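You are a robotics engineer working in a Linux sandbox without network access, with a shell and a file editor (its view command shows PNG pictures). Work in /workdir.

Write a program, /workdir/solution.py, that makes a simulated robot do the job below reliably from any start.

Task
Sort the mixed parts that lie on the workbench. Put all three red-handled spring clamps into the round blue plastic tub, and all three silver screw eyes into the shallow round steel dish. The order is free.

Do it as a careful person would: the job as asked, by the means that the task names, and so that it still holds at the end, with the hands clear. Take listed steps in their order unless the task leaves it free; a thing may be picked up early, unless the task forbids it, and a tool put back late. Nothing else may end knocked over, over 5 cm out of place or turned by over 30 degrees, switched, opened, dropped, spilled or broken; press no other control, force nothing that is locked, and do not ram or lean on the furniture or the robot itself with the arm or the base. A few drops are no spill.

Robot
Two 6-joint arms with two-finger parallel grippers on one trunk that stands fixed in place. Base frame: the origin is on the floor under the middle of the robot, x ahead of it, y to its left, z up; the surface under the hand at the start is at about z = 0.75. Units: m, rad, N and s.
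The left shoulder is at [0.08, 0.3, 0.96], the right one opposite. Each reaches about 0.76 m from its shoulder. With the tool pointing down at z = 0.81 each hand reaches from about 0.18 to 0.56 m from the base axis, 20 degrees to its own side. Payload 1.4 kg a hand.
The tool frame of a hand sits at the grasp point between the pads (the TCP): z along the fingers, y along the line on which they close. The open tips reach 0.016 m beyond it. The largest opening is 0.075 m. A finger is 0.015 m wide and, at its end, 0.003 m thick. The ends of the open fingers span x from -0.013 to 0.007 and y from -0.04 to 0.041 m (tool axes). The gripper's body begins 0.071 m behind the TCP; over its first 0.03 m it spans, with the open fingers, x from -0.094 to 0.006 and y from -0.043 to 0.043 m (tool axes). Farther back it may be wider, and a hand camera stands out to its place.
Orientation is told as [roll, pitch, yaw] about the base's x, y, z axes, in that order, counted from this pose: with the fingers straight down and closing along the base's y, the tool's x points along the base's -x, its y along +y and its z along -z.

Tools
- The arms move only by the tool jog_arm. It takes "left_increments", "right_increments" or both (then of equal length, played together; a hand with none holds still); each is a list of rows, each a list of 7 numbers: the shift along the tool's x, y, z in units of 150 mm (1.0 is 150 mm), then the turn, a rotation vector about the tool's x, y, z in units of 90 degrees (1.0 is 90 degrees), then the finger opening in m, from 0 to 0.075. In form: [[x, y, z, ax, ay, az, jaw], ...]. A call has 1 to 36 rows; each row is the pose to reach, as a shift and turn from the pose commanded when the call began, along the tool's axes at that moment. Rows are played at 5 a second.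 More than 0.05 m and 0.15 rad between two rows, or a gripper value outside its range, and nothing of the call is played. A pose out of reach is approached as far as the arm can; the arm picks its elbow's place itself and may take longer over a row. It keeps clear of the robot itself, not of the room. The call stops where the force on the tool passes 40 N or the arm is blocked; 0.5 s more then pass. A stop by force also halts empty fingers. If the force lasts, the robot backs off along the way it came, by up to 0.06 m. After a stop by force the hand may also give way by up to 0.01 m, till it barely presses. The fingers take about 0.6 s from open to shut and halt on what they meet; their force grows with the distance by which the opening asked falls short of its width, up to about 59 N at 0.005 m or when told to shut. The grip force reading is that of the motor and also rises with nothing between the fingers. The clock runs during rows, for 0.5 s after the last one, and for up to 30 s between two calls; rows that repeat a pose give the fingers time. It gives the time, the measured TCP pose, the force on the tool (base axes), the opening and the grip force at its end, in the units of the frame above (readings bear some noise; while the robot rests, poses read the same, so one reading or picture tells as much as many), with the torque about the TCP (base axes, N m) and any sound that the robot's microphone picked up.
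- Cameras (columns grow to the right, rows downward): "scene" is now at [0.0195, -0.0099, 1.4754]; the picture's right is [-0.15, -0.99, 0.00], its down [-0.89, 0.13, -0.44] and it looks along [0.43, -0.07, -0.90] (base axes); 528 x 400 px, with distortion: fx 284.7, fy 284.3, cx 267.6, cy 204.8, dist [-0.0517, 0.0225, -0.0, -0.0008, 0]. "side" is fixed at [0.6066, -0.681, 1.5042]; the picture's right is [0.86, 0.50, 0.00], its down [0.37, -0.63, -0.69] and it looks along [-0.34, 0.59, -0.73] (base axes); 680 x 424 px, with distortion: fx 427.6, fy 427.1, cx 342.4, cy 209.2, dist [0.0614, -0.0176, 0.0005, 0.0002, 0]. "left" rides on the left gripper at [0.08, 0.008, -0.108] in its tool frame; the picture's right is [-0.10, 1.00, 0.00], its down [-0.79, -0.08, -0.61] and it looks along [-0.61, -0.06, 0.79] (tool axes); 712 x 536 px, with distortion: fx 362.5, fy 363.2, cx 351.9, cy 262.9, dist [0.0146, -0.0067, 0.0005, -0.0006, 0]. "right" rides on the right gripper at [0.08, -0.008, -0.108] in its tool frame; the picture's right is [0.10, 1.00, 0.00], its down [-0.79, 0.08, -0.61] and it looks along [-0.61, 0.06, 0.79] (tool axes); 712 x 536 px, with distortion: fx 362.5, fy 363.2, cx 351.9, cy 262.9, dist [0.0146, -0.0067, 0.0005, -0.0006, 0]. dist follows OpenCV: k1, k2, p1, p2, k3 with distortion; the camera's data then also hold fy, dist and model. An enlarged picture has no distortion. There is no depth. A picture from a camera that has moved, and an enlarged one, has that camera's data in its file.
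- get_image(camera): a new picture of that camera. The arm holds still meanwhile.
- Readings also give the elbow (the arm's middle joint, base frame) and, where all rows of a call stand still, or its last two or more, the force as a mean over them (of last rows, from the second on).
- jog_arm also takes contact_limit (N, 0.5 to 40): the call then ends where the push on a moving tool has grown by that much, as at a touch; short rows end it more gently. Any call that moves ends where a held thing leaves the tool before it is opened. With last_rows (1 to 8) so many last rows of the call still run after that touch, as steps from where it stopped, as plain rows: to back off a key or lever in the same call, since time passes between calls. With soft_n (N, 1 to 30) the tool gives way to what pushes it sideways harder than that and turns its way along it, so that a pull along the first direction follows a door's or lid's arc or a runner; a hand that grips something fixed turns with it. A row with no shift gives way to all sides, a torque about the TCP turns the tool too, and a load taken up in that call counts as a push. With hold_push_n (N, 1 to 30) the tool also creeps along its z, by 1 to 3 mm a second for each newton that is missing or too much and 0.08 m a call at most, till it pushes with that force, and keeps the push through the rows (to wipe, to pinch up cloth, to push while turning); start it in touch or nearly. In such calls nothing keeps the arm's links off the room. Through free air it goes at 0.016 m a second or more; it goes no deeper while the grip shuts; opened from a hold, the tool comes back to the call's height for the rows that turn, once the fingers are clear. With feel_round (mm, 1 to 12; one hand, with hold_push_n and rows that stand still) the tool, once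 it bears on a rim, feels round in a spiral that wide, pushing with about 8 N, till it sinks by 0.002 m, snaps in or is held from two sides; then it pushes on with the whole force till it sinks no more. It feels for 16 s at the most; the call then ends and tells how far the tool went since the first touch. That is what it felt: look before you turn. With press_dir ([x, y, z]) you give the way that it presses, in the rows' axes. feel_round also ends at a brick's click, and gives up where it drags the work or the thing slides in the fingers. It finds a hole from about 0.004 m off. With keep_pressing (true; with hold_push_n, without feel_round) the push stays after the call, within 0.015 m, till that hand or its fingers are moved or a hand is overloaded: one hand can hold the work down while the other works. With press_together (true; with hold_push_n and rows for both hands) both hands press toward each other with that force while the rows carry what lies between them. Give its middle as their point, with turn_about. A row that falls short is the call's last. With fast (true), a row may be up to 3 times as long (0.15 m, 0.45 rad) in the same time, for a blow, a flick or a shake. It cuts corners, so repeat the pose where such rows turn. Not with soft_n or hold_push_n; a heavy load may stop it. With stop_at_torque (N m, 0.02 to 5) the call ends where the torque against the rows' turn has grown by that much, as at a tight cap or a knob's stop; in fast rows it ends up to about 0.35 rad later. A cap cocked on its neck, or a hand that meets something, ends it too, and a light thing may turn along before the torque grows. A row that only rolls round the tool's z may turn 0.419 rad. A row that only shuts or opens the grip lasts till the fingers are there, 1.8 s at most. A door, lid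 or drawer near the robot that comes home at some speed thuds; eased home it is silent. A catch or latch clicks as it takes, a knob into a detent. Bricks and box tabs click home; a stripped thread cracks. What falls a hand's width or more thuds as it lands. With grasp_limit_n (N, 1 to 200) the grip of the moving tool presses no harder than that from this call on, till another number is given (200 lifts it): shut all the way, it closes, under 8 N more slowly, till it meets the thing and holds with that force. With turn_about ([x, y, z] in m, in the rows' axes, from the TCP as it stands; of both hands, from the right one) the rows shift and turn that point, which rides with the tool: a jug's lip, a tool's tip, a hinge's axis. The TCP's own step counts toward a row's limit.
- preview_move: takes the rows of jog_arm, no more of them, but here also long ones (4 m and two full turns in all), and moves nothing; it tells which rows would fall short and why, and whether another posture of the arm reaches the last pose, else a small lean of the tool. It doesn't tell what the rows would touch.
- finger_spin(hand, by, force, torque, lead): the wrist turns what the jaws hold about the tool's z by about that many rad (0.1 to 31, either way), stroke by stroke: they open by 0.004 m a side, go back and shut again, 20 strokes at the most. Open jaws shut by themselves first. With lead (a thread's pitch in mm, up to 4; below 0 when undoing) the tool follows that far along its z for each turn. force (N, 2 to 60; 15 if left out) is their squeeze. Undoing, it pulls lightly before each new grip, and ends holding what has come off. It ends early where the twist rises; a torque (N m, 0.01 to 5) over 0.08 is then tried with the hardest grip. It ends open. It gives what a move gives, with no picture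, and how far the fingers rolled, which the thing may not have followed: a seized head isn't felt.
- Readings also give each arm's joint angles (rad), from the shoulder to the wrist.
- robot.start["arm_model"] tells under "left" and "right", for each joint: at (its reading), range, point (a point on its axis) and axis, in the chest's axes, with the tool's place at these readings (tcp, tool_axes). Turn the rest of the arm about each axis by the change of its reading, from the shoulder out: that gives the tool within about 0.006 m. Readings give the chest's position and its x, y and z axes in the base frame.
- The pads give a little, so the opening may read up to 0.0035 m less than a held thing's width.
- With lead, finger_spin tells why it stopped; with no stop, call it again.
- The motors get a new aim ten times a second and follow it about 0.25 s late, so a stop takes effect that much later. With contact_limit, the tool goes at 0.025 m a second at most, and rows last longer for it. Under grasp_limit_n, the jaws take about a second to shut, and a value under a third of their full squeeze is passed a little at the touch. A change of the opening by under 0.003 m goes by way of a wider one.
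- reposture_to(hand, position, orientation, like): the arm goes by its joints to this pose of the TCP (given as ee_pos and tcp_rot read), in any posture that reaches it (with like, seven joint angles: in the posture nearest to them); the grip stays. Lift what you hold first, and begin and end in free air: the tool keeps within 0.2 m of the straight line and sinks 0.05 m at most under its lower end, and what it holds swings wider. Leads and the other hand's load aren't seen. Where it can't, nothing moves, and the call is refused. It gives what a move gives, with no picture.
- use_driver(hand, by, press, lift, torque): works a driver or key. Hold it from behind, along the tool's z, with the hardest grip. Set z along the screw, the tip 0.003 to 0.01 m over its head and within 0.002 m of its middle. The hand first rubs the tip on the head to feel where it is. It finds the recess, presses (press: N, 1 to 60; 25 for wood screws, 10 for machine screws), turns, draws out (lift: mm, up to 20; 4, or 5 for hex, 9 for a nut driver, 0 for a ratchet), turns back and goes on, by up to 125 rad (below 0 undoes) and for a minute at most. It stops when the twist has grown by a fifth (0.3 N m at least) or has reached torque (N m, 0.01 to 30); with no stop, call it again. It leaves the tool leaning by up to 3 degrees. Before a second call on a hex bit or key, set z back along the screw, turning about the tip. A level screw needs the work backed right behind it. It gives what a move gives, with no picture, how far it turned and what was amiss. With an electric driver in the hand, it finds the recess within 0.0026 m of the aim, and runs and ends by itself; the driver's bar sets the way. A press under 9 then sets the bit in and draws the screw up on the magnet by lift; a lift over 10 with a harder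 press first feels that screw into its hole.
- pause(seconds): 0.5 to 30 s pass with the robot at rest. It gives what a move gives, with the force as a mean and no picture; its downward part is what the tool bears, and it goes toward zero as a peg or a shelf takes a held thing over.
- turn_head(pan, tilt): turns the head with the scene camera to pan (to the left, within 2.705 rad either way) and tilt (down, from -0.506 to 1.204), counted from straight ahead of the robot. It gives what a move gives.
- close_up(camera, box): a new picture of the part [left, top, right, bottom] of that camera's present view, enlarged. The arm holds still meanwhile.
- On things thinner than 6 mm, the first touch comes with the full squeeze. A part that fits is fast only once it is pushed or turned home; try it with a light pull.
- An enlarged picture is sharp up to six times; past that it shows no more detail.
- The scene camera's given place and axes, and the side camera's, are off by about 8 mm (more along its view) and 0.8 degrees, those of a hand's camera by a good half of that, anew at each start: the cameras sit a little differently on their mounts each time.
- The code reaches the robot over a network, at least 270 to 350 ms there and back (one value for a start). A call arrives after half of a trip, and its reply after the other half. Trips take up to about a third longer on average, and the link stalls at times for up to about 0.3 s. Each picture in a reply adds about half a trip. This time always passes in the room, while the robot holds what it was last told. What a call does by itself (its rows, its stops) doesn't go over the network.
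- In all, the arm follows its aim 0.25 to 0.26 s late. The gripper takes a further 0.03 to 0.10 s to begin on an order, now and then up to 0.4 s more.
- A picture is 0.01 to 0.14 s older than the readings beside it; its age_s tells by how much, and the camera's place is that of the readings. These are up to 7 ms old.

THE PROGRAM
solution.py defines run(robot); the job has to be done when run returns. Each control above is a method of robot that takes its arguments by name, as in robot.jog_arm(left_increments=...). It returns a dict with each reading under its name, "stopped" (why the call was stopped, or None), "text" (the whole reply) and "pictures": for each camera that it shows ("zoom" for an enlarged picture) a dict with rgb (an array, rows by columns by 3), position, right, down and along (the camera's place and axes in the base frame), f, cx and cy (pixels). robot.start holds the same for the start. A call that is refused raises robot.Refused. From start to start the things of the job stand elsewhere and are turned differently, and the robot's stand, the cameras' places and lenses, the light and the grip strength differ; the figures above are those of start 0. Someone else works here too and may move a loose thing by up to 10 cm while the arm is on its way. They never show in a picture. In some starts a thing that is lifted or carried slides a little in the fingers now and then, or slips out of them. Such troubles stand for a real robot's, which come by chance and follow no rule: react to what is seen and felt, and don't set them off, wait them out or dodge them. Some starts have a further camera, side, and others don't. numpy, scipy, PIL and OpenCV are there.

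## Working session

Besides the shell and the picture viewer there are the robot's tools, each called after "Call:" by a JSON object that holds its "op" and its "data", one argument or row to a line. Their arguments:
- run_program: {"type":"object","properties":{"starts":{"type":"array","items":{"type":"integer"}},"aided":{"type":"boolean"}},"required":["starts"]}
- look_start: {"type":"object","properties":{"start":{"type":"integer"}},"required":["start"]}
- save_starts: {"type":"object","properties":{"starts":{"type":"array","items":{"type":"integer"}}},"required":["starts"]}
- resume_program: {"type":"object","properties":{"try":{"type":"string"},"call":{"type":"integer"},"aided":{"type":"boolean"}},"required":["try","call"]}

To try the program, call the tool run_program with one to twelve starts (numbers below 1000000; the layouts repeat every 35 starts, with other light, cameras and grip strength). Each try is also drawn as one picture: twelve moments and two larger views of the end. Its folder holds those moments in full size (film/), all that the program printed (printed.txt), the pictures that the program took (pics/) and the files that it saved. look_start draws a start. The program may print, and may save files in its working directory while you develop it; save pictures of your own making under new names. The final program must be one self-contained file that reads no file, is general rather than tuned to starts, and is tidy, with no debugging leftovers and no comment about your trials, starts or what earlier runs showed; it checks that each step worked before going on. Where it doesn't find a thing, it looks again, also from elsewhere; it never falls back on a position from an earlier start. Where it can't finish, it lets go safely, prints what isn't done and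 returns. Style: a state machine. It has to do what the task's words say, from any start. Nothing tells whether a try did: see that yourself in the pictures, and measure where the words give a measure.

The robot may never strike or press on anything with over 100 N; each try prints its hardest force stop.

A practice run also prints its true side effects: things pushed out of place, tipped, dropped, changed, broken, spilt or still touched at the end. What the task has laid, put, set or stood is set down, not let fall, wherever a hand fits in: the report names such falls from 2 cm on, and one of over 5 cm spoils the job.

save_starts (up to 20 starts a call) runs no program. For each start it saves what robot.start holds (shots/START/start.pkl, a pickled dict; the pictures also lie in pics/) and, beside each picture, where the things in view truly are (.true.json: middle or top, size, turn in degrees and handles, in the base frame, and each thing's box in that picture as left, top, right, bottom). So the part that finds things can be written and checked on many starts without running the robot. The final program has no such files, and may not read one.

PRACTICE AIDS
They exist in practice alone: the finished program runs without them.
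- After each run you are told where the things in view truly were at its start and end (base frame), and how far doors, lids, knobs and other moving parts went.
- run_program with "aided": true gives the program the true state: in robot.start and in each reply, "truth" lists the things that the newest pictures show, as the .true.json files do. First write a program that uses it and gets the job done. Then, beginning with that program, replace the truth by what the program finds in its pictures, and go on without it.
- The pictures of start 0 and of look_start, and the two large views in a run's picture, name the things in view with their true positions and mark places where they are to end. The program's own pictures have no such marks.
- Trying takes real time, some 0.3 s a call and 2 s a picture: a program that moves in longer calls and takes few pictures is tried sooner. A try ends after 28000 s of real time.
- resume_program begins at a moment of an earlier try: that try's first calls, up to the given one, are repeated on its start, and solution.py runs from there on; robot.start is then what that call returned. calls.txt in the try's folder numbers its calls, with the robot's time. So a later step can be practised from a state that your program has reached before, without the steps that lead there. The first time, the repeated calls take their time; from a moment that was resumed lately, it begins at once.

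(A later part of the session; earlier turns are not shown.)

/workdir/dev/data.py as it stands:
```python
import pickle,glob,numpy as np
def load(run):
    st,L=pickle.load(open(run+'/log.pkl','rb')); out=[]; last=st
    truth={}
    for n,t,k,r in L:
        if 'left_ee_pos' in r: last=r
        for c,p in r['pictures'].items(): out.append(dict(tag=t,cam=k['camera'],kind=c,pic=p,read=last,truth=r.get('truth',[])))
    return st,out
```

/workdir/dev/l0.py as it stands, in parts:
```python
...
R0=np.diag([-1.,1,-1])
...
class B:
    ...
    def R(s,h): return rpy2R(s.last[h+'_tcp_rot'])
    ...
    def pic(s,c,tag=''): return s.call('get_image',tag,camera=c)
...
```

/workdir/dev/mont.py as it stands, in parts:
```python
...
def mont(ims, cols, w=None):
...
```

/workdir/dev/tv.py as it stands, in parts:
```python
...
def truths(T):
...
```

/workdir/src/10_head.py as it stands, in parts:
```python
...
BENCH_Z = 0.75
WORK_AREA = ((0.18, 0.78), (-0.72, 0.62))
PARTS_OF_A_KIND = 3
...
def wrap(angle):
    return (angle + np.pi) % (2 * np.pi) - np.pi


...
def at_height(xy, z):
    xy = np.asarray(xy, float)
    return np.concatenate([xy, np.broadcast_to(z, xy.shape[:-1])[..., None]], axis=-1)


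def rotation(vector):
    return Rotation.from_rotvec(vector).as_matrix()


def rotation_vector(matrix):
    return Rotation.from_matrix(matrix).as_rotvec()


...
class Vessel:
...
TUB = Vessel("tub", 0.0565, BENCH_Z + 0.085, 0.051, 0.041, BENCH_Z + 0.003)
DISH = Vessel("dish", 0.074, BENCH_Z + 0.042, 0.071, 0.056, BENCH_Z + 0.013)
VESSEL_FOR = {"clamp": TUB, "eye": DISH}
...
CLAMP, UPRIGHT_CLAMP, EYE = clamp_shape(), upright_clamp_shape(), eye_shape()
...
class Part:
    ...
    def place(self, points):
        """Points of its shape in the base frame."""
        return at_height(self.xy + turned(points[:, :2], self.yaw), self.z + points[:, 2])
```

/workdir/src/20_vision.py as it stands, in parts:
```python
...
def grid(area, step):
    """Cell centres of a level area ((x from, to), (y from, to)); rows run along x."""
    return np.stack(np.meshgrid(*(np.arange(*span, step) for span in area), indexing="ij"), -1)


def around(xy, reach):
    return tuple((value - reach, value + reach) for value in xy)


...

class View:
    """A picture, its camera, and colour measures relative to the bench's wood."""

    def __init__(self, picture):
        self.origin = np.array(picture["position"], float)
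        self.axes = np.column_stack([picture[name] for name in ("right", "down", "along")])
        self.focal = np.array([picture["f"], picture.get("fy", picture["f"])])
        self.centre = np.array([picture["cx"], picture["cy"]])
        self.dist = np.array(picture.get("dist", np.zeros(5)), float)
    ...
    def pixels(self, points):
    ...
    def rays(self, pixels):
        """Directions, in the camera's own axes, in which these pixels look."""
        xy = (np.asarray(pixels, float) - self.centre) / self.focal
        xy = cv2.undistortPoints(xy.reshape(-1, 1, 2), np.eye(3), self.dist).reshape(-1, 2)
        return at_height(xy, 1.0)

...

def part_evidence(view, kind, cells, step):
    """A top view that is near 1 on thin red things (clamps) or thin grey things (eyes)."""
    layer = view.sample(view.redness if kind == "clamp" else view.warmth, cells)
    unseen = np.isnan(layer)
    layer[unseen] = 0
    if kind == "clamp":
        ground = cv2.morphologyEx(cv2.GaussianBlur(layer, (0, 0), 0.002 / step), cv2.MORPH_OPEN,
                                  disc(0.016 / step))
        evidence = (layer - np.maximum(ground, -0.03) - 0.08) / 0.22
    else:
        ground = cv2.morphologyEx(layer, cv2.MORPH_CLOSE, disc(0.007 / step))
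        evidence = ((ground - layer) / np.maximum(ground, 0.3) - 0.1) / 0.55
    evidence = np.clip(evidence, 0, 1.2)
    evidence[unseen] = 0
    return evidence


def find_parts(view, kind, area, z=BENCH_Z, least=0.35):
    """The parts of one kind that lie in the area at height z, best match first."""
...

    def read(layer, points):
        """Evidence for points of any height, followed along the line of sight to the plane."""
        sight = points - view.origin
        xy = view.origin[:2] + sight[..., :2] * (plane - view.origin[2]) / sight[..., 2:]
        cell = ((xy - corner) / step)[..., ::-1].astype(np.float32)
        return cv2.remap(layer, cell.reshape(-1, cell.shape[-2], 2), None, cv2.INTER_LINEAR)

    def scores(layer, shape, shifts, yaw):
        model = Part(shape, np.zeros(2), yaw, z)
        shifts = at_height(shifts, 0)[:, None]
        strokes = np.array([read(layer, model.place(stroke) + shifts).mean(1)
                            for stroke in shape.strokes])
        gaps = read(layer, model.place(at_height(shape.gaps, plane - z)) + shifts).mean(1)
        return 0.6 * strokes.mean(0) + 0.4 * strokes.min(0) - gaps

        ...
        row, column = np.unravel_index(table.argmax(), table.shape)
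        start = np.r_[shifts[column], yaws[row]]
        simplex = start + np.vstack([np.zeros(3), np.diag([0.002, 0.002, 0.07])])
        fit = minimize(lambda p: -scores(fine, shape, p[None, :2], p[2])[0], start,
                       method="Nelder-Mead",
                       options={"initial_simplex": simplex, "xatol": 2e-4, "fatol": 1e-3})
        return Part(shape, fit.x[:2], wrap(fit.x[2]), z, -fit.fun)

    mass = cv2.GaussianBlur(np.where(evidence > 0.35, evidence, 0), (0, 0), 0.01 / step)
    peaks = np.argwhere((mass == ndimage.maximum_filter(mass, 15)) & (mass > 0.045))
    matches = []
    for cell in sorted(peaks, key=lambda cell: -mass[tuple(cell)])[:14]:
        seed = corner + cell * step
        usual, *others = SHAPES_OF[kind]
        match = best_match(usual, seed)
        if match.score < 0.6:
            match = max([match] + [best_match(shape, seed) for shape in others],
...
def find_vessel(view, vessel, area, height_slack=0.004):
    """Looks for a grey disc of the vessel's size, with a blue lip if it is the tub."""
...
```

View /workdir/dev/m1.png

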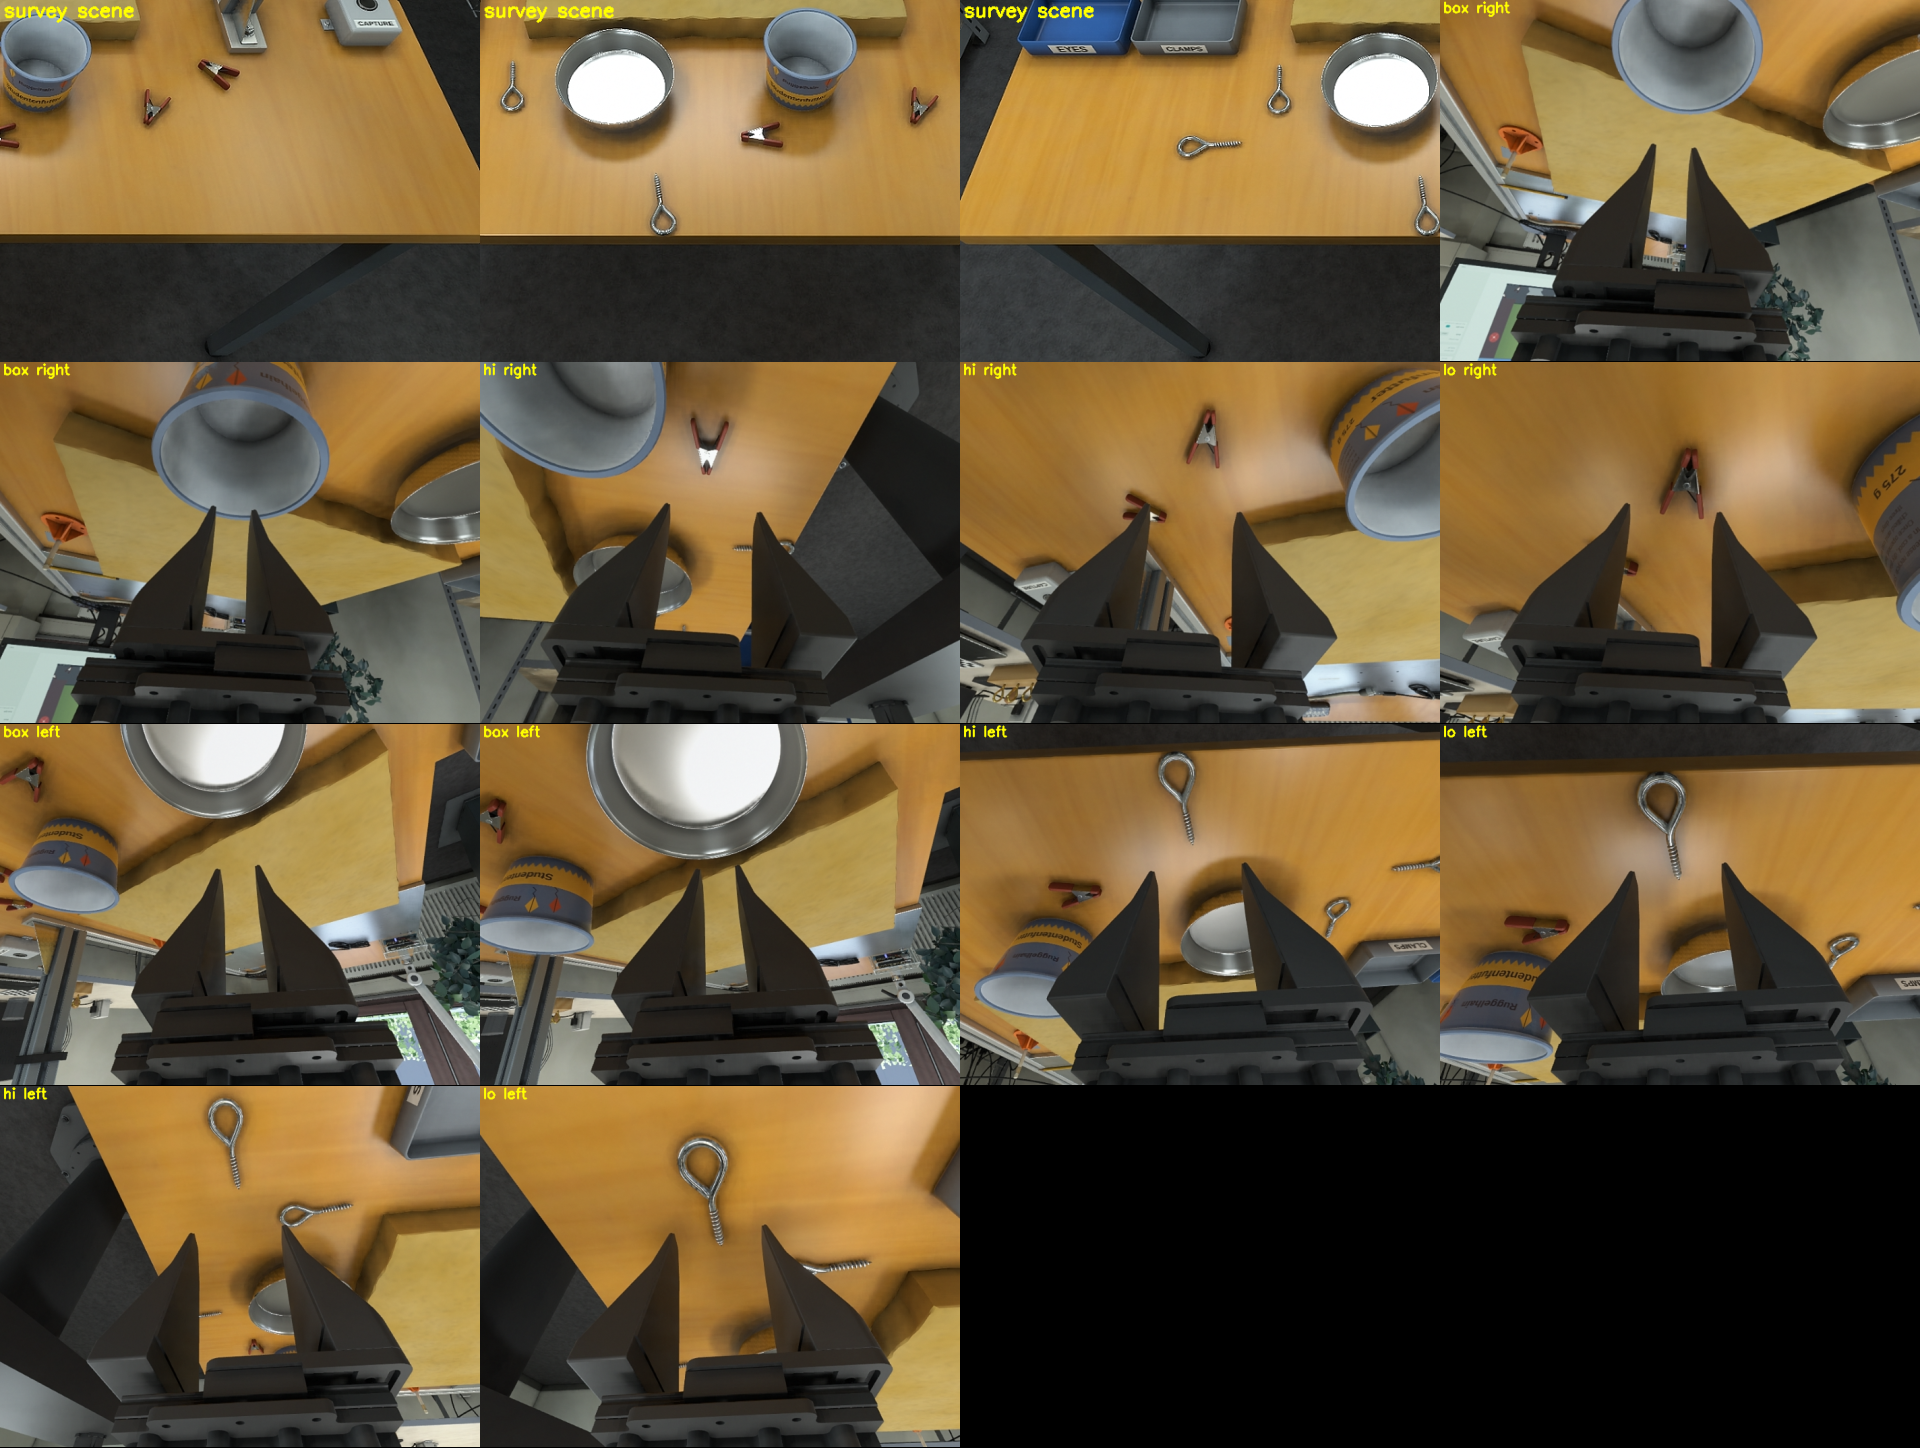

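```bash
cd /workdir && cat > dev/tips.py <<'E'
import sys; sys.path.insert(0,'dev')
from tv import *
def rpy2R(r): return Rotation.from_euler('xyz',r).as_matrix()@np.diag([-1.,1,-1])
ims=[]
for s in (1,2,5,10,13,14,16,17):
    st,D=load(f'runs/005_start{s}')
    for h in ('right','left'):
        d=[d for d in D if d['cam']==h and d['tag']=='hi'][-1]
        v=View(d['pic']); R=rpy2R(d['read'][h+'_tcp_rot']); p=np.array(d['read'][h+'_ee_pos']); w=d['read'][h+'_gripper_width']
        for sd in (-1,1):
            uv=v.pixels(p+R@np.array([.004,sd*(w/2+.001),.016]))
            u,vv=uv.round().astype(int)
            c=d['pic']['rgb'][vv-30:vv+40,u-30:u+30,::-1].copy(); c=cv2.resize(c,None,fx=3.5,fy=3.5,interpolation=cv2.INTER_CUBIC); cv2.circle(c,(106,106),2,(0,255,0),-1); ims.append(c)
cv2.imwrite('dev/m1.png',mont(ims,8))
E
python dev/tips.py
```

```text
(no output)
```

View /workdir/dev/m1.png

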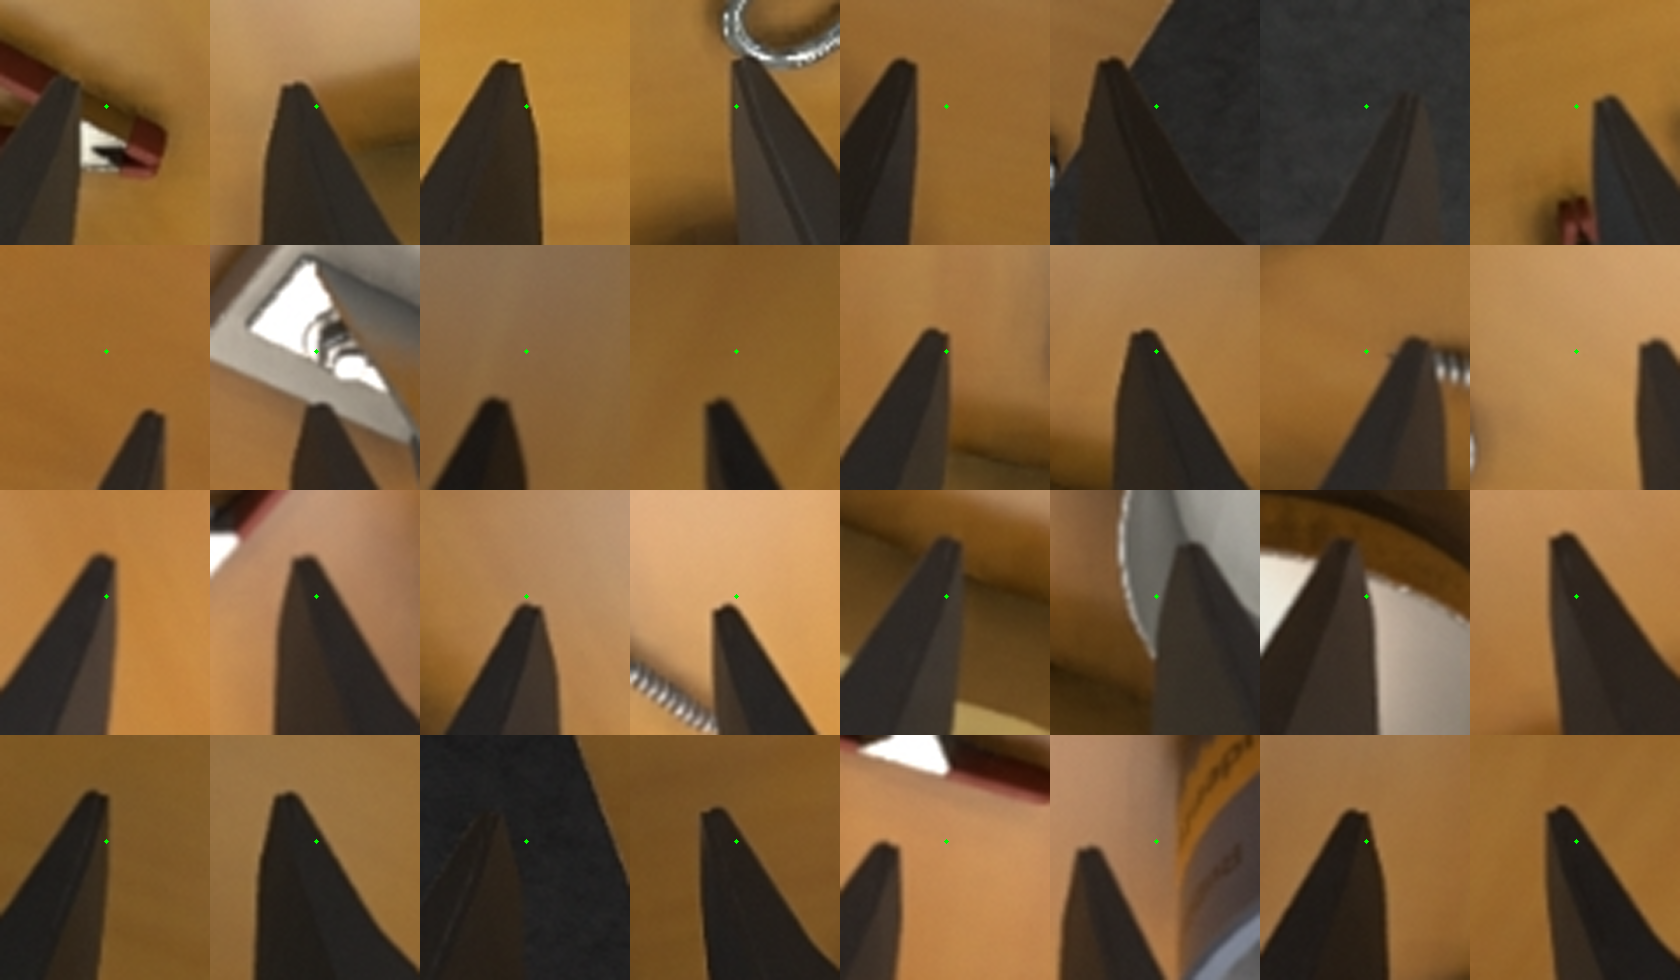

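```bash
cd /workdir && cat > src/30_mount.py <<'E'
def find_fingertip(view, expected, side):
    """The pixel at the point of the dark wedge near the expected pixel, or None."""
    inside = [(0, 4), (1, 8), (2, 13), (4, 20)]
    outside = [(-3, -4), (0, -4), (3, -4), (10, 3), (13, 8), (17, 14), (-9, 4), (-11, 10), (-13, 18)]
    reach = 34
    u, v = expected.round().astype(int)

    def probes(offsets):
        return np.array([view.light[v + dv - reach:v + dv + reach,
                                    u + side * du - reach:u + side * du + reach]
                         for du, dv in offsets]) + 5

    dark, bright = probes(inside).max(0), probes(outside).min(0)
    row, column = np.unravel_index((bright / dark).argmax(), dark.shape)
    if bright[row, column] < 1.6 * dark[row, column]:
        return None
    level = (bright[row, column] + dark[row, column]) / 2 - 5
    u, v, zoom = u + column - reach, v + row - reach, 4
    patch = cv2.resize(view.light[v - 8:v + 12, u - 12:u + 12], None, fx=zoom, fy=zoom,
                       interpolation=cv2.INTER_CUBIC)
    labels, _ = ndimage.label(patch < level)
    rows, columns = np.nonzero((labels == labels[12 * zoom, 12 * zoom]) & (labels > 0))
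    if len(rows) == 0 or rows.min() == 0:
        return None
    point = np.array([columns[rows < rows.min() + 2.5 * zoom].mean(), rows.min() - 0.5])
    return (point + 0.5) / zoom - 0.5 + (u - 12, v - 8)


class CameraMount:
    """Where a hand camera really sits, learnt from where it sees the fingertips."""

    def __init__(self):
        self.sightings = []
        self.shift, self.turn = np.zeros(3), np.eye(3)

    def learn(self, view, tcp, axes, opening):
        origin, camera = (view.origin - tcp) @ axes, axes.T @ view.axes
        for side in (-1, 1):
            tip = np.array([0.006, side * (opening / 2 + 0.0012), 0.016])
            pixel = find_fingertip(view, view.pixels(tcp + axes @ tip), side)
            if pixel is not None:
                self.sightings.append((tip - origin, view.rays(pixel)[0, :2]))
        if not self.sightings:
            return
        tips, seen = map(np.array, zip(*self.sightings[-40:]))

        def misfit(p):
            local = (tips - p[:3]) @ rotation(p[3:]) @ camera
            return np.r_[(local[:, :2] / local[:, 2:] - seen).ravel() / 0.003,
                         p[:3] / 0.008, p[3:] / 0.008]

        fit = least_squares(misfit, np.zeros(6), loss="soft_l1", x_scale=0.001)
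        self.shift, self.turn = fit.x[:3], rotation(fit.x[3:])
        self.res = fit.fun[:-6] * 0.003 * 362

    def correct(self, view, axes):
        view.origin = view.origin + axes @ self.shift
        view.axes = axes @ self.turn @ axes.T @ view.axes
E
cat > dev/th.py <<'E'
import sys; sys.path.insert(0,'dev')
from tv import *
exec(open('src/30_mount.py').read())
def rpy2R(r): return Rotation.from_euler('xyz',r).as_matrix()@np.diag([-1.,1,-1])
def tool(d,h): return np.array(d['read'][h+'_ee_pos']),rpy2R(d['read'][h+'_tcp_rot']),d['read'][h+'_gripper_width']
def mounts(st,D):
    M={}
    for h in ('right','left'):
        M[h]=m=CameraMount()
        for d in [dict(pic=st['pictures'][h],read=st)]+[d for d in D if d['cam']==h]:
            m.learn(View(d['pic']),*tool(d,h))
    return M
if __name__=='__main__':
  for s in (1,2,5,10,13,14,16,17):
    st,D=load(f'runs/005_start{s}'); M=mounts(st,D); T=truths(D[0]['truth'])
    for h in ('right','left'):
        m=M[h]; print(s,h,'n',len(m.sightings),'shift',(m.shift*1000).round(1),'rot',np.degrees(rotation_vector(m.turn)).round(2),'res',m.res.std().round(2),np.abs(m.res).max().round(1))
        out=''
        for d in D:
            if d['cam']!=h: continue
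            p,R,w=tool(d,h); v=View(d['pic']); m.correct(v,R); tip=p+R@[0,0,.016]
            T=truths(d['truth'])
            if d['tag'] in('hi','lo'):
                k='clamp' if h=='right' else 'eye'
                t=min([t for t in T if t[0]==k],key=lambda t:np.linalg.norm(t[1]-tip[:2]))
                ps=find_parts(v,k,around(tip[:2],.08))
                if not ps: out+=f" {d['tag']} none"; continue
                q=min(ps,key=lambda q:np.linalg.norm(q.xy-t[1])); e=((q.xy-t[1])*1000).round().astype(int)
                out+=f" {d['tag']}{'U' if q.shape is UPRIGHT_CLAMP else ''}{q.score:.2f}({e[0]},{e[1]},{np.degrees(wrap(q.yaw-t[2])):.0f})"
            else:
                V=TUB if h=='right' else DISH; t=[t for t in T if t[0]==V.name][0]; r=find_vessel(v,V,around(tip[:2],.12))
                out+=f" {V.name}{((r[0]-np.r_[t[1],V.rim_z])*1000).round().astype(int)}n{len(r[1])}" if r else ' none'
        print('    ',out)
E
python dev/th.py
```

```text
1 right n 11 shift [-3.4  3.9  2.5] rot [ 0.13 -0.03 -0.38] res 1.68 4.1
      tub[6 7 0]n90 tub[3 4 1]n112 hi0.59(-3,10,0) hi0.83(7,2,0) lo0.86(5,-1,-0)
1 left n 14 shift [-6.9 -0.7  4. ] rot [-0.07 -0.03  0.29] res 0.87 1.8
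      dish[  3 -15   4]n71 dish[  3 -13   4]n80 hi1.15(1,-10,4) lo1.04(0,-8,4) hi1.16(-1,1,5) lo1.17(-2,3,5)
2 right n 8 shift [-0.8  3.2 -2. ] rot [ 0.16 -0.02 -0.59] res 2.4 4.3
      tub[ 7 -3 -7]n85 tub[ 8  0 -7]n108 hi0.76(4,-1,2) lo0.87(3,-1,1) hi0.77(5,0,2)
2 left n 10 shift [ 1.8 -3.6 -4.2] rot [ 0.06 -0.03 -0.06] res 1.17 3.9
      dish[-4  0 -1]n66 dish[-1  0 -2]n88 hi1.11(-2,-3,0) lo0.98(-2,0,-0) hi1.16(-5,-2,-0) lo1.11(-2,-2,-0)
5 right n 10 shift [14.1 -2.6 -7.9] rot [0.   0.03 0.13] res 2.39 8.1
      tub[ 4  0 -5]n94 tub[ 4  0 -5]n113 hi0.75(3,1,1) hi0.83(-2,-1,1)
5 left n 13 shift [4.1 3.7 6.4] rot [-0.01  0.04 -0.04] res 1.11 3.3
      dish[ 15 -18  11]n75 dish[ 13 -16  11]n79 hi1.18(13,-10,-3) lo1.17(7,-11,-3) hi1.16(10,8,-2) lo1.10(5,4,-3)
10 right n 11 shift [ 1.8  1.4 -3.8] rot [-0.12 -0.01  0.08] res 1.83 4.0
      tub[-5  5 -4]n88 tub[-4  3 -4]n115 hi0.82(-6,5,-2) lo0.79(-6,2,-2) hi0.78(-4,7,-1)
10 left n 13 shift [-1.8 -6.6  4.5] rot [ 0.23 -0.01 -0.3 ] res 1.14 2.7
      dish[  4 -15   4]n74 dish[  3 -13   3]n81 hi1.16(-3,0,6) lo1.14(-4,1,6) hi1.16(2,-2,5) lo1.16(0,-1,5)
13 right n 11 shift [-0.   0.6 -5. ] rot [-0.09 -0.02  0.01] res 1.11 2.8
      tub[4 6 0]n91 tub[1 5 0]n117 hi0.84(2,-2,0) hi0.73(4,-1,1) lo0.70(2,1,0)
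13 left n 14 shift [ 4.8  0.7 -2.5] rot [-0.07  0.01  0.04] res 0.84 2.5
      dish[ 4 -6  4]n76 dish[ 3 -5  4]n82 hi1.14(3,0,-1) lo1.14(1,0,-1) hi1.13(2,-3,-1) lo1.04(0,-2,-1)
14 right n 10 shift [-6.9 -0.8  5. ] rot [-0.06 -0.08  0.15] res 2.31 5.2
      tub[7 8 2]n89 tub[2 6 3]n111 hi0.92(5,-1,2) lo0.85(2,-2,2) hi0.66(2,14,3)
14 left n 13 shift [-5.2  1.4 -1.2] rot [ 0.03 -0.02  0.13] res 0.73 1.6
      dish[ 0  6 -1]n70 dish[ 1  5 -1]n75 hi1.07(-2,3,-3) lo0.99(-1,3,-4) hi1.12(-1,2,-4) lo1.06(0,1,-4)
16 right n 13 shift [ 0.1  0.9 -9.4] rot [ 0.11 -0.05 -0.16] res 2.53 9.0
      tub[ 4  2 -3]n90 tub[ 3  1 -3]n113 hi0.66(2,2,2) lo0.63(0,0,2) hi0.90(0,-2,0) lo0.83(0,-2,0)
16 left n 11 shift [-2.1  2.2  0.8] rot [-0.13 -0.02  0.04] res 1.03 2.2
      dish[-1 -6  3]n72 dish[ 0 -6  2]n81 hi1.15(0,-3,-1) lo1.14(0,0,-1) hi1.15(-4,-8,-3) lo1.17(-3,-5,-3)
17 right n 12 shift [ 4.3  7.4 -2.3] rot [ 0.31 -0.04 -0.2 ] res 1.73 3.8
      tub[ 4 12  1]n94 tub[1 8 2]n96 hi0.91(5,5,-2) lo0.88(3,3,-2) hi0.65(6,8,-0)
17 left n 13 shift [-0.2  1.5 -3.3] rot [-0.16 -0.02  0.19] res 0.69 1.3
      dish[-2 -4  1]n71 dish[-2 -3  0]n78 hi1.11(0,-1,2) lo1.00(0,0,2) hi1.13(0,0,2) lo1.11(0,0,2)
```

```bash
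cd /workdir && cat > dev/th2.py <<'E'
import sys; sys.path.insert(0,'dev')
from th import *
for s in (2,5,14,16):
    st,D=load(f'runs/005_start{s}')
    for h in ('right','left'):
        print(s,h)
        for d in [dict(pic=st['pictures'][h],read=st,tag='st')]+[d for d in D if d['cam']==h]:
            v=View(d['pic']); p,R,w=tool(d,h); o=''
            for side in (-1,1):
                e=v.pixels(p+R@np.array([0.006, side * (w / 2 + 0.0012), 0.016])); f=find_fingertip(v,e,side)
                o+=f" {(f-e).round(1) if f is not None else None}"
            print('  ',d['tag'],w,o,((v.origin-p)@R*1000).round(1))
E
python dev/th2.py
```

```text
2 right
   st 0.0748  [-4.4 -1.8] [-10.4  -2.1] [  77.7   -7.8 -107.4]
   box 0.0196  [-7.2 -4. ] [-7.5 -3.8] [  78.1   -7.7 -106.3]
   box 0.0196  [-11.2  -8.7] [-8.4 -4.5] [  77.9   -8.3 -106.2]
   hi 0.0496  [-10.3  -7.4] None [  79.8   -9.7 -107.3]
   lo 0.0496  None None [  79.5  -10.  -107.5]
   hi 0.0496  [-12.3  -8.4] None [  80.1  -10.5 -106.8]
2 left
   st 0.075  [13.1 -2.5] [ 6.2 -2.1] [  80.2    6.6 -106.9]
   box 0.02  [10.  -2.3] [ 9.1 -2.2] [  80.     6.6 -106.8]
   box 0.02  None None [  80.1    6.6 -107.2]
   hi 0.0498  [10.6 -4.1] [ 7.1 -4. ] [  80.6    6.4 -106.9]
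   lo 0.0498  [12.  -3.2] [ 8.6 -3.3] [  80.5    7.  -107.2]
   hi 0.0498  None [8.2 1.8] [  78.     7.4 -106.4]
   lo 0.0498  None [ 8.9 -1.1] [  79.1    7.5 -106.4]
5 right
   st 0.0751  [14.5 23.7] [-7.1 20.1] [  74.7   -7.  -102.8]
   box 0.0195  [ 4.6 19.7] [ 0.5 19.3] [  75.3   -7.7 -102.2]
   box 0.0195  [ 5.5 20.4] [ 8.7 16.6] [  75.1   -7.3 -101.9]
   hi 0.0499  [ 7.  21.6] [-6.9 20. ] [  75.    -8.3 -102.4]
   hi 0.0499  [13.5 21.5] [-0.5 19.9] [  75.4   -6.  -102.8]
5 left
   st 0.0748  [-10.9  18.4] [-8.  19.1] [  80.3    7.1 -107.1]
   box 0.0197  [-11.6  20.2] [-9.5 20.3] [  79.9    6.7 -107.5]
   box 0.0197  None [-9.9 15. ] [  81.1    7.3 -106.2]
   hi 0.0497  [-8.5 19.1] [-6.4 20.3] [  80.1    7.8 -107.1]
   lo 0.0497  [-10.   20.1] [-8.2 20.3] [  79.6    7.3 -107.3]
   hi 0.0497  [-7.4 17.7] [-5.  17.8] [  80.6    7.8 -107.3]
   lo 0.0497  [-9.8 18.7] [-7.6 18.8] [  80.2    7.3 -107.4]
14 right
   st 0.075  [ -3.1 -10.7] None [  79.6   -9.8 -107.5]
   box 0.0207  [  1.1 -11.5] [  5.1 -10.8] [  80.2   -9.7 -107.5]
   box 0.0207  [  2.3 -11.7] [  6.6 -11.2] [  80.7   -9.5 -107.8]
   hi 0.0502  [ 2.6 -6.3] [ 9.7 -5.1] [  77.7   -8.3 -107.2]
   lo 0.0502  [ 3.2 -6.5] [10.1 -5.1] [  77.9   -8.  -107. ]
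   hi 0.0502  None [  7.9 -10.6] [  80.3   -9.2 -106.8]
14 left
   st 0.0749  [ -4.  -11.5] [ -2.5 -13.6] [  81.     8.1 -106.8]
   box 0.0205  [ -5.4 -11.2] [ -3.2 -12.2] [  81.2    7.7 -107.8]
   box 0.0205  [ -6.8 -11.2] [ -4.7 -12. ] [  81.     7.5 -107.6]
   hi 0.0503  [ -4.5 -11.6] None [  81.1    7.8 -107.1]
   lo 0.0503  [ -4.1 -11.3] [ -2.2 -12.5] [  80.8    8.2 -107. ]
   hi 0.0503  [ -6.2 -11.9] [ -3.7 -13.3] [  81.2    7.4 -107.1]
   lo 0.0503  [ -5.1 -13.3] [ -3.6 -13.9] [  80.9    7.8 -106.4]
16 right
   st 0.0749  [  3.8 -13.7] [ -5.7 -13.3] [  81.4   -8.1 -107.2]
   box 0.02  [ -1.7 -11.2] [ -3.1 -10.9] [  80.8   -8.4 -107.6]
   box 0.02  [  0.4 -14.2] [  5.6 -16.4] [  81.6   -7.7 -108. ]
   hi 0.05  [  2.5 -13.4] None [  81.2   -7.8 -107.4]
   lo 0.05  [  1.4 -13.6] [ -4.5 -13.3] [  81.4   -8.5 -107.3]
   hi 0.05  [ -3.1 -10.4] [ -9.6 -10.1] [  79.8  -10.  -107.4]
   lo 0.05  [ -1.7 -10.3] [ -8.1 -10. ] [  80.    -9.4 -107.5]
16 left
   st 0.0749  [-7.9 -2. ] [-6.  -1.8] [  79.4    8.5 -107.4]
   box 0.0205  [-7.4 -2.2] [-5.3 -2.4] [  80.1    8.8 -107.7]
   box 0.0205  None [-5.3 -5.9] [  80.9    8.9 -107.2]
   hi 0.0502  [-6.8 -3.1] [-4.3 -3.4] [  80.3    8.8 -107.4]
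   lo 0.0502  [-8.1 -3.1] [-5.6 -2.7] [  80.2    8.4 -107.5]
   hi 0.0502  None [-6.7 -5. ] [  81.     8.  -107.4]
   lo 0.0502  None [-7.7 -4. ] [  80.8    7.8 -107.4]
```

```bash
cd /workdir && python - <<'E'
s=open('dev/th.py').read()
s=s.replace("def tool(d,h): return np.array(d['read'][h+'_ee_pos']),rpy2R(d['read'][h+'_tcp_rot']),d['read'][h+'_gripper_width']",
"""ST=[None]
def tool(d,h):
    st=ST[0]; v0=View(st['pictures'][h]); R0=rpy2R(st[h+'_tcp_rot']); o=(v0.origin-st[h+'_ee_pos'])@R0; A=R0.T@v0.axes
    v=View(d['pic']); R=v.axes@A.T
    return v.origin-R@o,R,d['read'][h+'_gripper_width']""").replace("    M={}\n","    M={}; ST[0]=st\n")
open('dev/th.py','w').write(s)
E
python dev/th.py
```

```text
1 right n 11 shift [-3.2  4.3  2.6] rot [ 0.15 -0.01 -0.39] res 0.34 0.7
      tub[5 7 0]n90 tub[2 4 1]n112 hi0.59(-3,9,0) hi0.83(7,2,-0) lo0.86(5,-1,0)
1 left n 14 shift [-6.9 -1.3  3.7] rot [-0.09 -0.02  0.21] res 0.24 0.5
      dish[  3 -15   4]n71 dish[  3 -13   4]n81 hi1.15(1,-11,4) lo1.05(0,-9,4) hi1.16(-2,1,5) lo1.18(-3,2,5)
2 right n 8 shift [ 1.7  2.7 -4. ] rot [-0.02 -0.   -0.02] res 1.44 4.3
      tub[ 4 -4 -6]n86 tub[ 5 -1 -6]n108 hi0.76(5,-3,1) lo0.86(4,-2,1) hi0.77(6,-2,2)
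2 left n 10 shift [ 2.1 -3.7 -4.6] rot [ 0.03 -0.    0.03] res 0.23 0.6
      dish[-5  0  0]n66 dish[-2  0 -2]n89 hi1.12(-2,-2,-0) lo0.98(-2,0,-0) hi1.16(-5,-1,-1) lo1.11(-2,-2,-1)
5 right n 10 shift [14.6 -2.9 -7.6] rot [-0.08  0.02  0.12] res 1.97 8.3
      tub[ 4 -1 -6]n94 tub[ 4  0 -5]n113 hi0.75(2,1,1) hi0.84(-2,0,1)
5 left n 13 shift [4.1 3.9 6.4] rot [ 0.02  0.05 -0.12] res 0.26 0.8
      dish[ 15 -18  12]n78 dish[ 13 -16  11]n76 hi1.18(13,-10,-2) lo1.17(8,-11,-3) hi1.16(10,8,-2) lo1.10(5,4,-3)
10 right n 11 shift [ 1.   1.8 -2.7] rot [-0.03 -0.    0.14] res 0.55 2.2
      tub[-4  6 -5]n85 tub[-3  4 -5]n114 hi0.82(-6,5,-2) lo0.79(-5,2,-2) hi0.78(-4,7,-1)
10 left n 13 shift [-0.9 -6.6  4.6] rot [ 0.22  0.01 -0.28] res 0.34 0.6
      dish[  3 -14   3]n74 dish[  2 -12   3]n81 hi1.16(-3,1,6) lo1.14(-4,3,6) hi1.16(1,-1,5) lo1.16(-1,0,5)
13 right n 11 shift [-0.4  0.7 -4.4] rot [-0.04 -0.02  0.1 ] res 0.4 0.9
      tub[ 4  6 -1]n91 tub[2 5 0]n117 hi0.83(2,-2,0) hi0.73(4,-1,1) lo0.70(2,1,0)
13 left n 14 shift [ 5.   1.  -2.3] rot [-0.06  0.02  0.07] res 0.36 0.8
      dish[ 4 -6  4]n76 dish[ 3 -5  3]n82 hi1.14(3,0,-1) lo1.14(1,0,-1) hi1.13(2,-2,-1) lo1.05(-1,-2,-1)
14 right n 10 shift [-7.2  0.   4.9] rot [ 0.09 -0.02 -0.1 ] res 0.22 0.5
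      tub[7 8 2]n89 tub[1 6 3]n109 hi0.93(5,-1,2) lo0.85(3,-1,2) hi0.66(1,15,3)
14 left n 13 shift [-5.   0.9 -1.2] rot [-0.12 -0.04  0.23] res 0.3 0.7
      dish[0 6 0]n69 dish[ 1  5 -1]n75 hi1.07(-2,3,-3) lo0.99(-1,3,-4) hi1.12(-1,2,-4) lo1.05(0,1,-4)
16 right n 13 shift [-0.9  0.4 -9.3] rot [ 0.07 -0.03 -0.17] res 1.52 6.9
      tub[ 5  2 -3]n90 tub[ 4  1 -2]n113 hi0.66(2,2,2) lo0.64(1,0,1) hi0.90(0,-3,0) lo0.83(0,-3,0)
16 left n 11 shift [-1.8  2.3  1.3] rot [ 0.   -0.01 -0.11] res 0.26 0.6
      dish[-1 -7  2]n72 dish[ 0 -6  2]n82 hi1.15(-1,-3,-1) lo1.14(-1,0,-1) hi1.15(-4,-8,-3) lo1.16(-3,-5,-3)
17 right n 12 shift [ 4.3  6.5 -1.7] rot [ 0.16  0.02 -0.6 ] res 0.42 1.0
      tub[ 4 12  0]n94 tub[1 8 1]n100 hi0.91(5,5,-1) lo0.89(3,4,-2) hi0.65(5,8,0)
17 left n 13 shift [-0.1  1.7 -3. ] rot [-0.14 -0.01  0.23] res 0.47 1.2
      dish[-2 -4  1]n71 dish[-2 -3  0]n78 hi1.11(0,0,2) lo1.00(-1,0,1) hi1.13(0,0,2) lo1.11(-1,0,1)
```

```bash
cd /workdir
python - <<'E'
import re
s=open('/workdir/src/20_vision.py').read()
old=s[s.index('class View:'):s.index('def part_evidence')]
new='''class Camera:
    """The geometry of one picture."""

    def __init__(self, picture):
        self.origin = np.array(picture["position"], float)
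        self.axes = np.column_stack([picture[name] for name in ("right", "down", "along")])
        self.focal = np.array([picture["f"], picture.get("fy", picture["f"])])
        self.centre = np.array([picture["cx"], picture["cy"]])
        self.dist = np.array(picture.get("dist", np.zeros(5)), float)
        self.size = np.array(picture["rgb"].shape[1::-1])

    def pixels(self, points):
        local = (np.asarray(points) - self.origin) @ self.axes
        xy = np.clip(local[..., :2] / np.maximum(local[..., 2:], 1e-3), -1.6, 1.6)
        if self.dist.any():
            k1, k2, p1, p2 = self.dist[:4]
            r2 = (xy ** 2).sum(-1, keepdims=True)
            xy = (xy * (1 + k1 * r2 + k2 * r2 ** 2) + 2 * xy.prod(-1, keepdims=True) * [p1, p2]
                  + (r2 + 2 * xy ** 2) * [p2, p1])
        return xy * self.focal + self.centre

    def rays(self, pixels):
        """Directions, in the camera's own axes, in which these pixels look."""
        xy = (np.asarray(pixels, float) - self.centre) / self.focal
        xy = cv2.undistortPoints(xy.reshape(-1, 1, 2), np.eye(3), self.dist).reshape(-1, 2)
        return at_height(xy, 1.0)


class View(Camera):
    """A picture with colour measures relative to the bench's wood."""

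    def __init__(self, picture):
        super().__init__(picture)
        rgb = cv2.GaussianBlur(picture["rgb"].astype(np.float32), (0, 0), 0.7)
        red, green, blue = cv2.split(rgb)
        self.light = red
        self.saturation = (red - blue) / (red + 6)
        wood = (self.saturation > 0.45) & (red > 45) & (green > 0.45 * red) & (green < 0.9 * red)
        level, hue = 140.0, 0.9
        if wood.sum() > 500:
            level = float(np.median(red[wood]))
            hue = float(np.percentile((red - green)[wood] / np.maximum(green - blue, 1)[wood], 65))
        # Warmth is high on wood and foam, in shade or sheen, and about zero on anything grey.
        self.warmth = (red - blue) / np.sqrt((red + 6) * level)
        # Redness is zero on wood and on grey, high on the handles and negative on the foam.
        self.redness = (red - green - hue * (green - blue)) / (red + 0.15 * level)
        self.hidden = np.array(picture.get("blank", np.zeros(red.shape)), np.uint8)

    def sample(self, layer, points):
        """The layer's values where these points appear; NaN where they are out of sight."""
        uv = self.pixels(points).astype(np.float32)
        flat = uv if uv.ndim == 3 else uv.reshape(1, -1, 2)
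        values = cv2.remap(layer, flat, None, cv2.INTER_LINEAR, borderValue=np.nan)
        values[cv2.remap(self.hidden, flat, None, cv2.INTER_NEAREST) > 0] = np.nan
        return values.reshape(uv.shape[:-1])

    def hide(self, points, margin=0):
        """Marks the outline of a convex body as not to be looked at."""
        hull = cv2.convexHull(self.pixels(points).round().astype(np.int32))
        cv2.fillConvexPoly(self.hidden, hull, 1)
        if margin:
            cv2.polylines(self.hidden, [hull], True, 1, 2 * margin)


def joined_picture(tiles):
    """Joins pictures taken from one place into one that looks straight down on the bench."""
    step = 0.001
    cells = at_height(grid(WORK_AREA, step), BENCH_Z)
    total, weights = 0, 0
    for tile in tiles:
        camera = Camera(tile)
        uv = camera.pixels(cells).astype(np.float32)
        weight = np.clip(np.minimum(uv, camera.size - 1 - uv).min(-1, keepdims=True) - 1, 0, 30)
        total = total + weight * cv2.remap(tile["rgb"], uv, None, cv2.INTER_CUBIC)
        weights = weights + weight
    cy, cx, _ = (camera.origin - cells[0, 0]) / step
    return {"rgb": total / np.maximum(weights, 1e-6), "blank": weights[..., 0] == 0,
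            "position": camera.origin, "right": (0, 1, 0), "down": (1, 0, 0), "along": (0, 0, -1),
            "f": (camera.origin[2] - BENCH_Z) / step, "cx": cx, "cy": cy}


'''
s=s.replace(old,new)
old=s[s.index('    def read(layer, points):'):s.index('    mass = cv2.GaussianBlur')]
new='''    def scores(layer, part, shifts):
        def read(points):
            """Mean evidence for points of the part, followed along the sight to the plane."""
            sight = part.place(points) - view.origin
            xy = view.origin[:2] + sight[:, :2] * (plane - view.origin[2]) / sight[:, 2:]
            cells = np.float32((xy - corner)[:, ::-1] / step) + np.float32(shifts / step)[:, None, ::-1]
            return cv2.remap(layer, cells, None, cv2.INTER_LINEAR).mean(1)

        strokes = np.array([read(stroke) for stroke in part.shape.strokes])
        gaps = read(at_height(part.shape.gaps, plane - z))
        return 0.6 * strokes.mean(0) + 0.4 * strokes.min(0) - gaps

    def best_match(shape, seed):
        shifts = grid(around((0, 0), 0.0301), 0.003).reshape(-1, 2)
        yaws = np.radians(np.arange(0, 360, 8))
        table = np.array([scores(coarse, Part(shape, seed, yaw, z), shifts) for yaw in yaws])
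        row, column = np.unravel_index(table.argmax(), table.shape)
        start = np.r_[seed + shifts[column], yaws[row]]
        simplex = start + np.vstack([np.zeros(3), np.diag([0.002, 0.002, 0.07])])
        fit = minimize(lambda p: -scores(fine, Part(shape, p[:2], p[2], z), np.zeros((1, 2)))[0],
                       start, method="Nelder-Mead",
                       options={"initial_simplex": simplex, "xatol": 1e-3, "fatol": 2e-3})
        return Part(shape, fit.x[:2], wrap(fit.x[2]), z, -fit.fun)

'''
s=s.replace(old,new)
open('/workdir/src/20_vision.py','w').write(s)
s=open('/workdir/src/10_head.py').read().replace('DISH = Vessel("dish", 0.074','DISH = Vessel("dish", 0.075').replace("((0.18, 0.78), (-0.72, 0.62))","((0.18, 0.74), (-0.70, 0.60))")
open('/workdir/src/10_head.py','w').write(s)
E
cat > dev/tm.py <<'E'
import sys; sys.path.insert(0,'dev')
from tv import *
ims=[]
for s in (1,5,10,14):
    st,D=load(f'runs/005_start{s}')
    t=time.time(); pic=joined_picture([d['pic'] for d in D if d['tag']=='survey']); v=View(pic); print(time.time()-t)
    g=lambda a,lo,hi: cv2.applyColorMap(np.clip((a-lo)/(hi-lo)*255,0,255).astype(np.uint8),cv2.COLORMAP_TURBO)
    ims+=[i[::-1,::-1].copy() for i in (pic['rgb'].astype(np.uint8)[...,::-1],g(v.warmth,0,1),g(v.redness,-.4,.4))]
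cv2.imwrite('dev/m1.png',mont(ims,3,660))
E
python dev/tm.py
```

```text
0.7127976417541504
0.6113641262054443
0.592688798904419
0.5473260879516602
```

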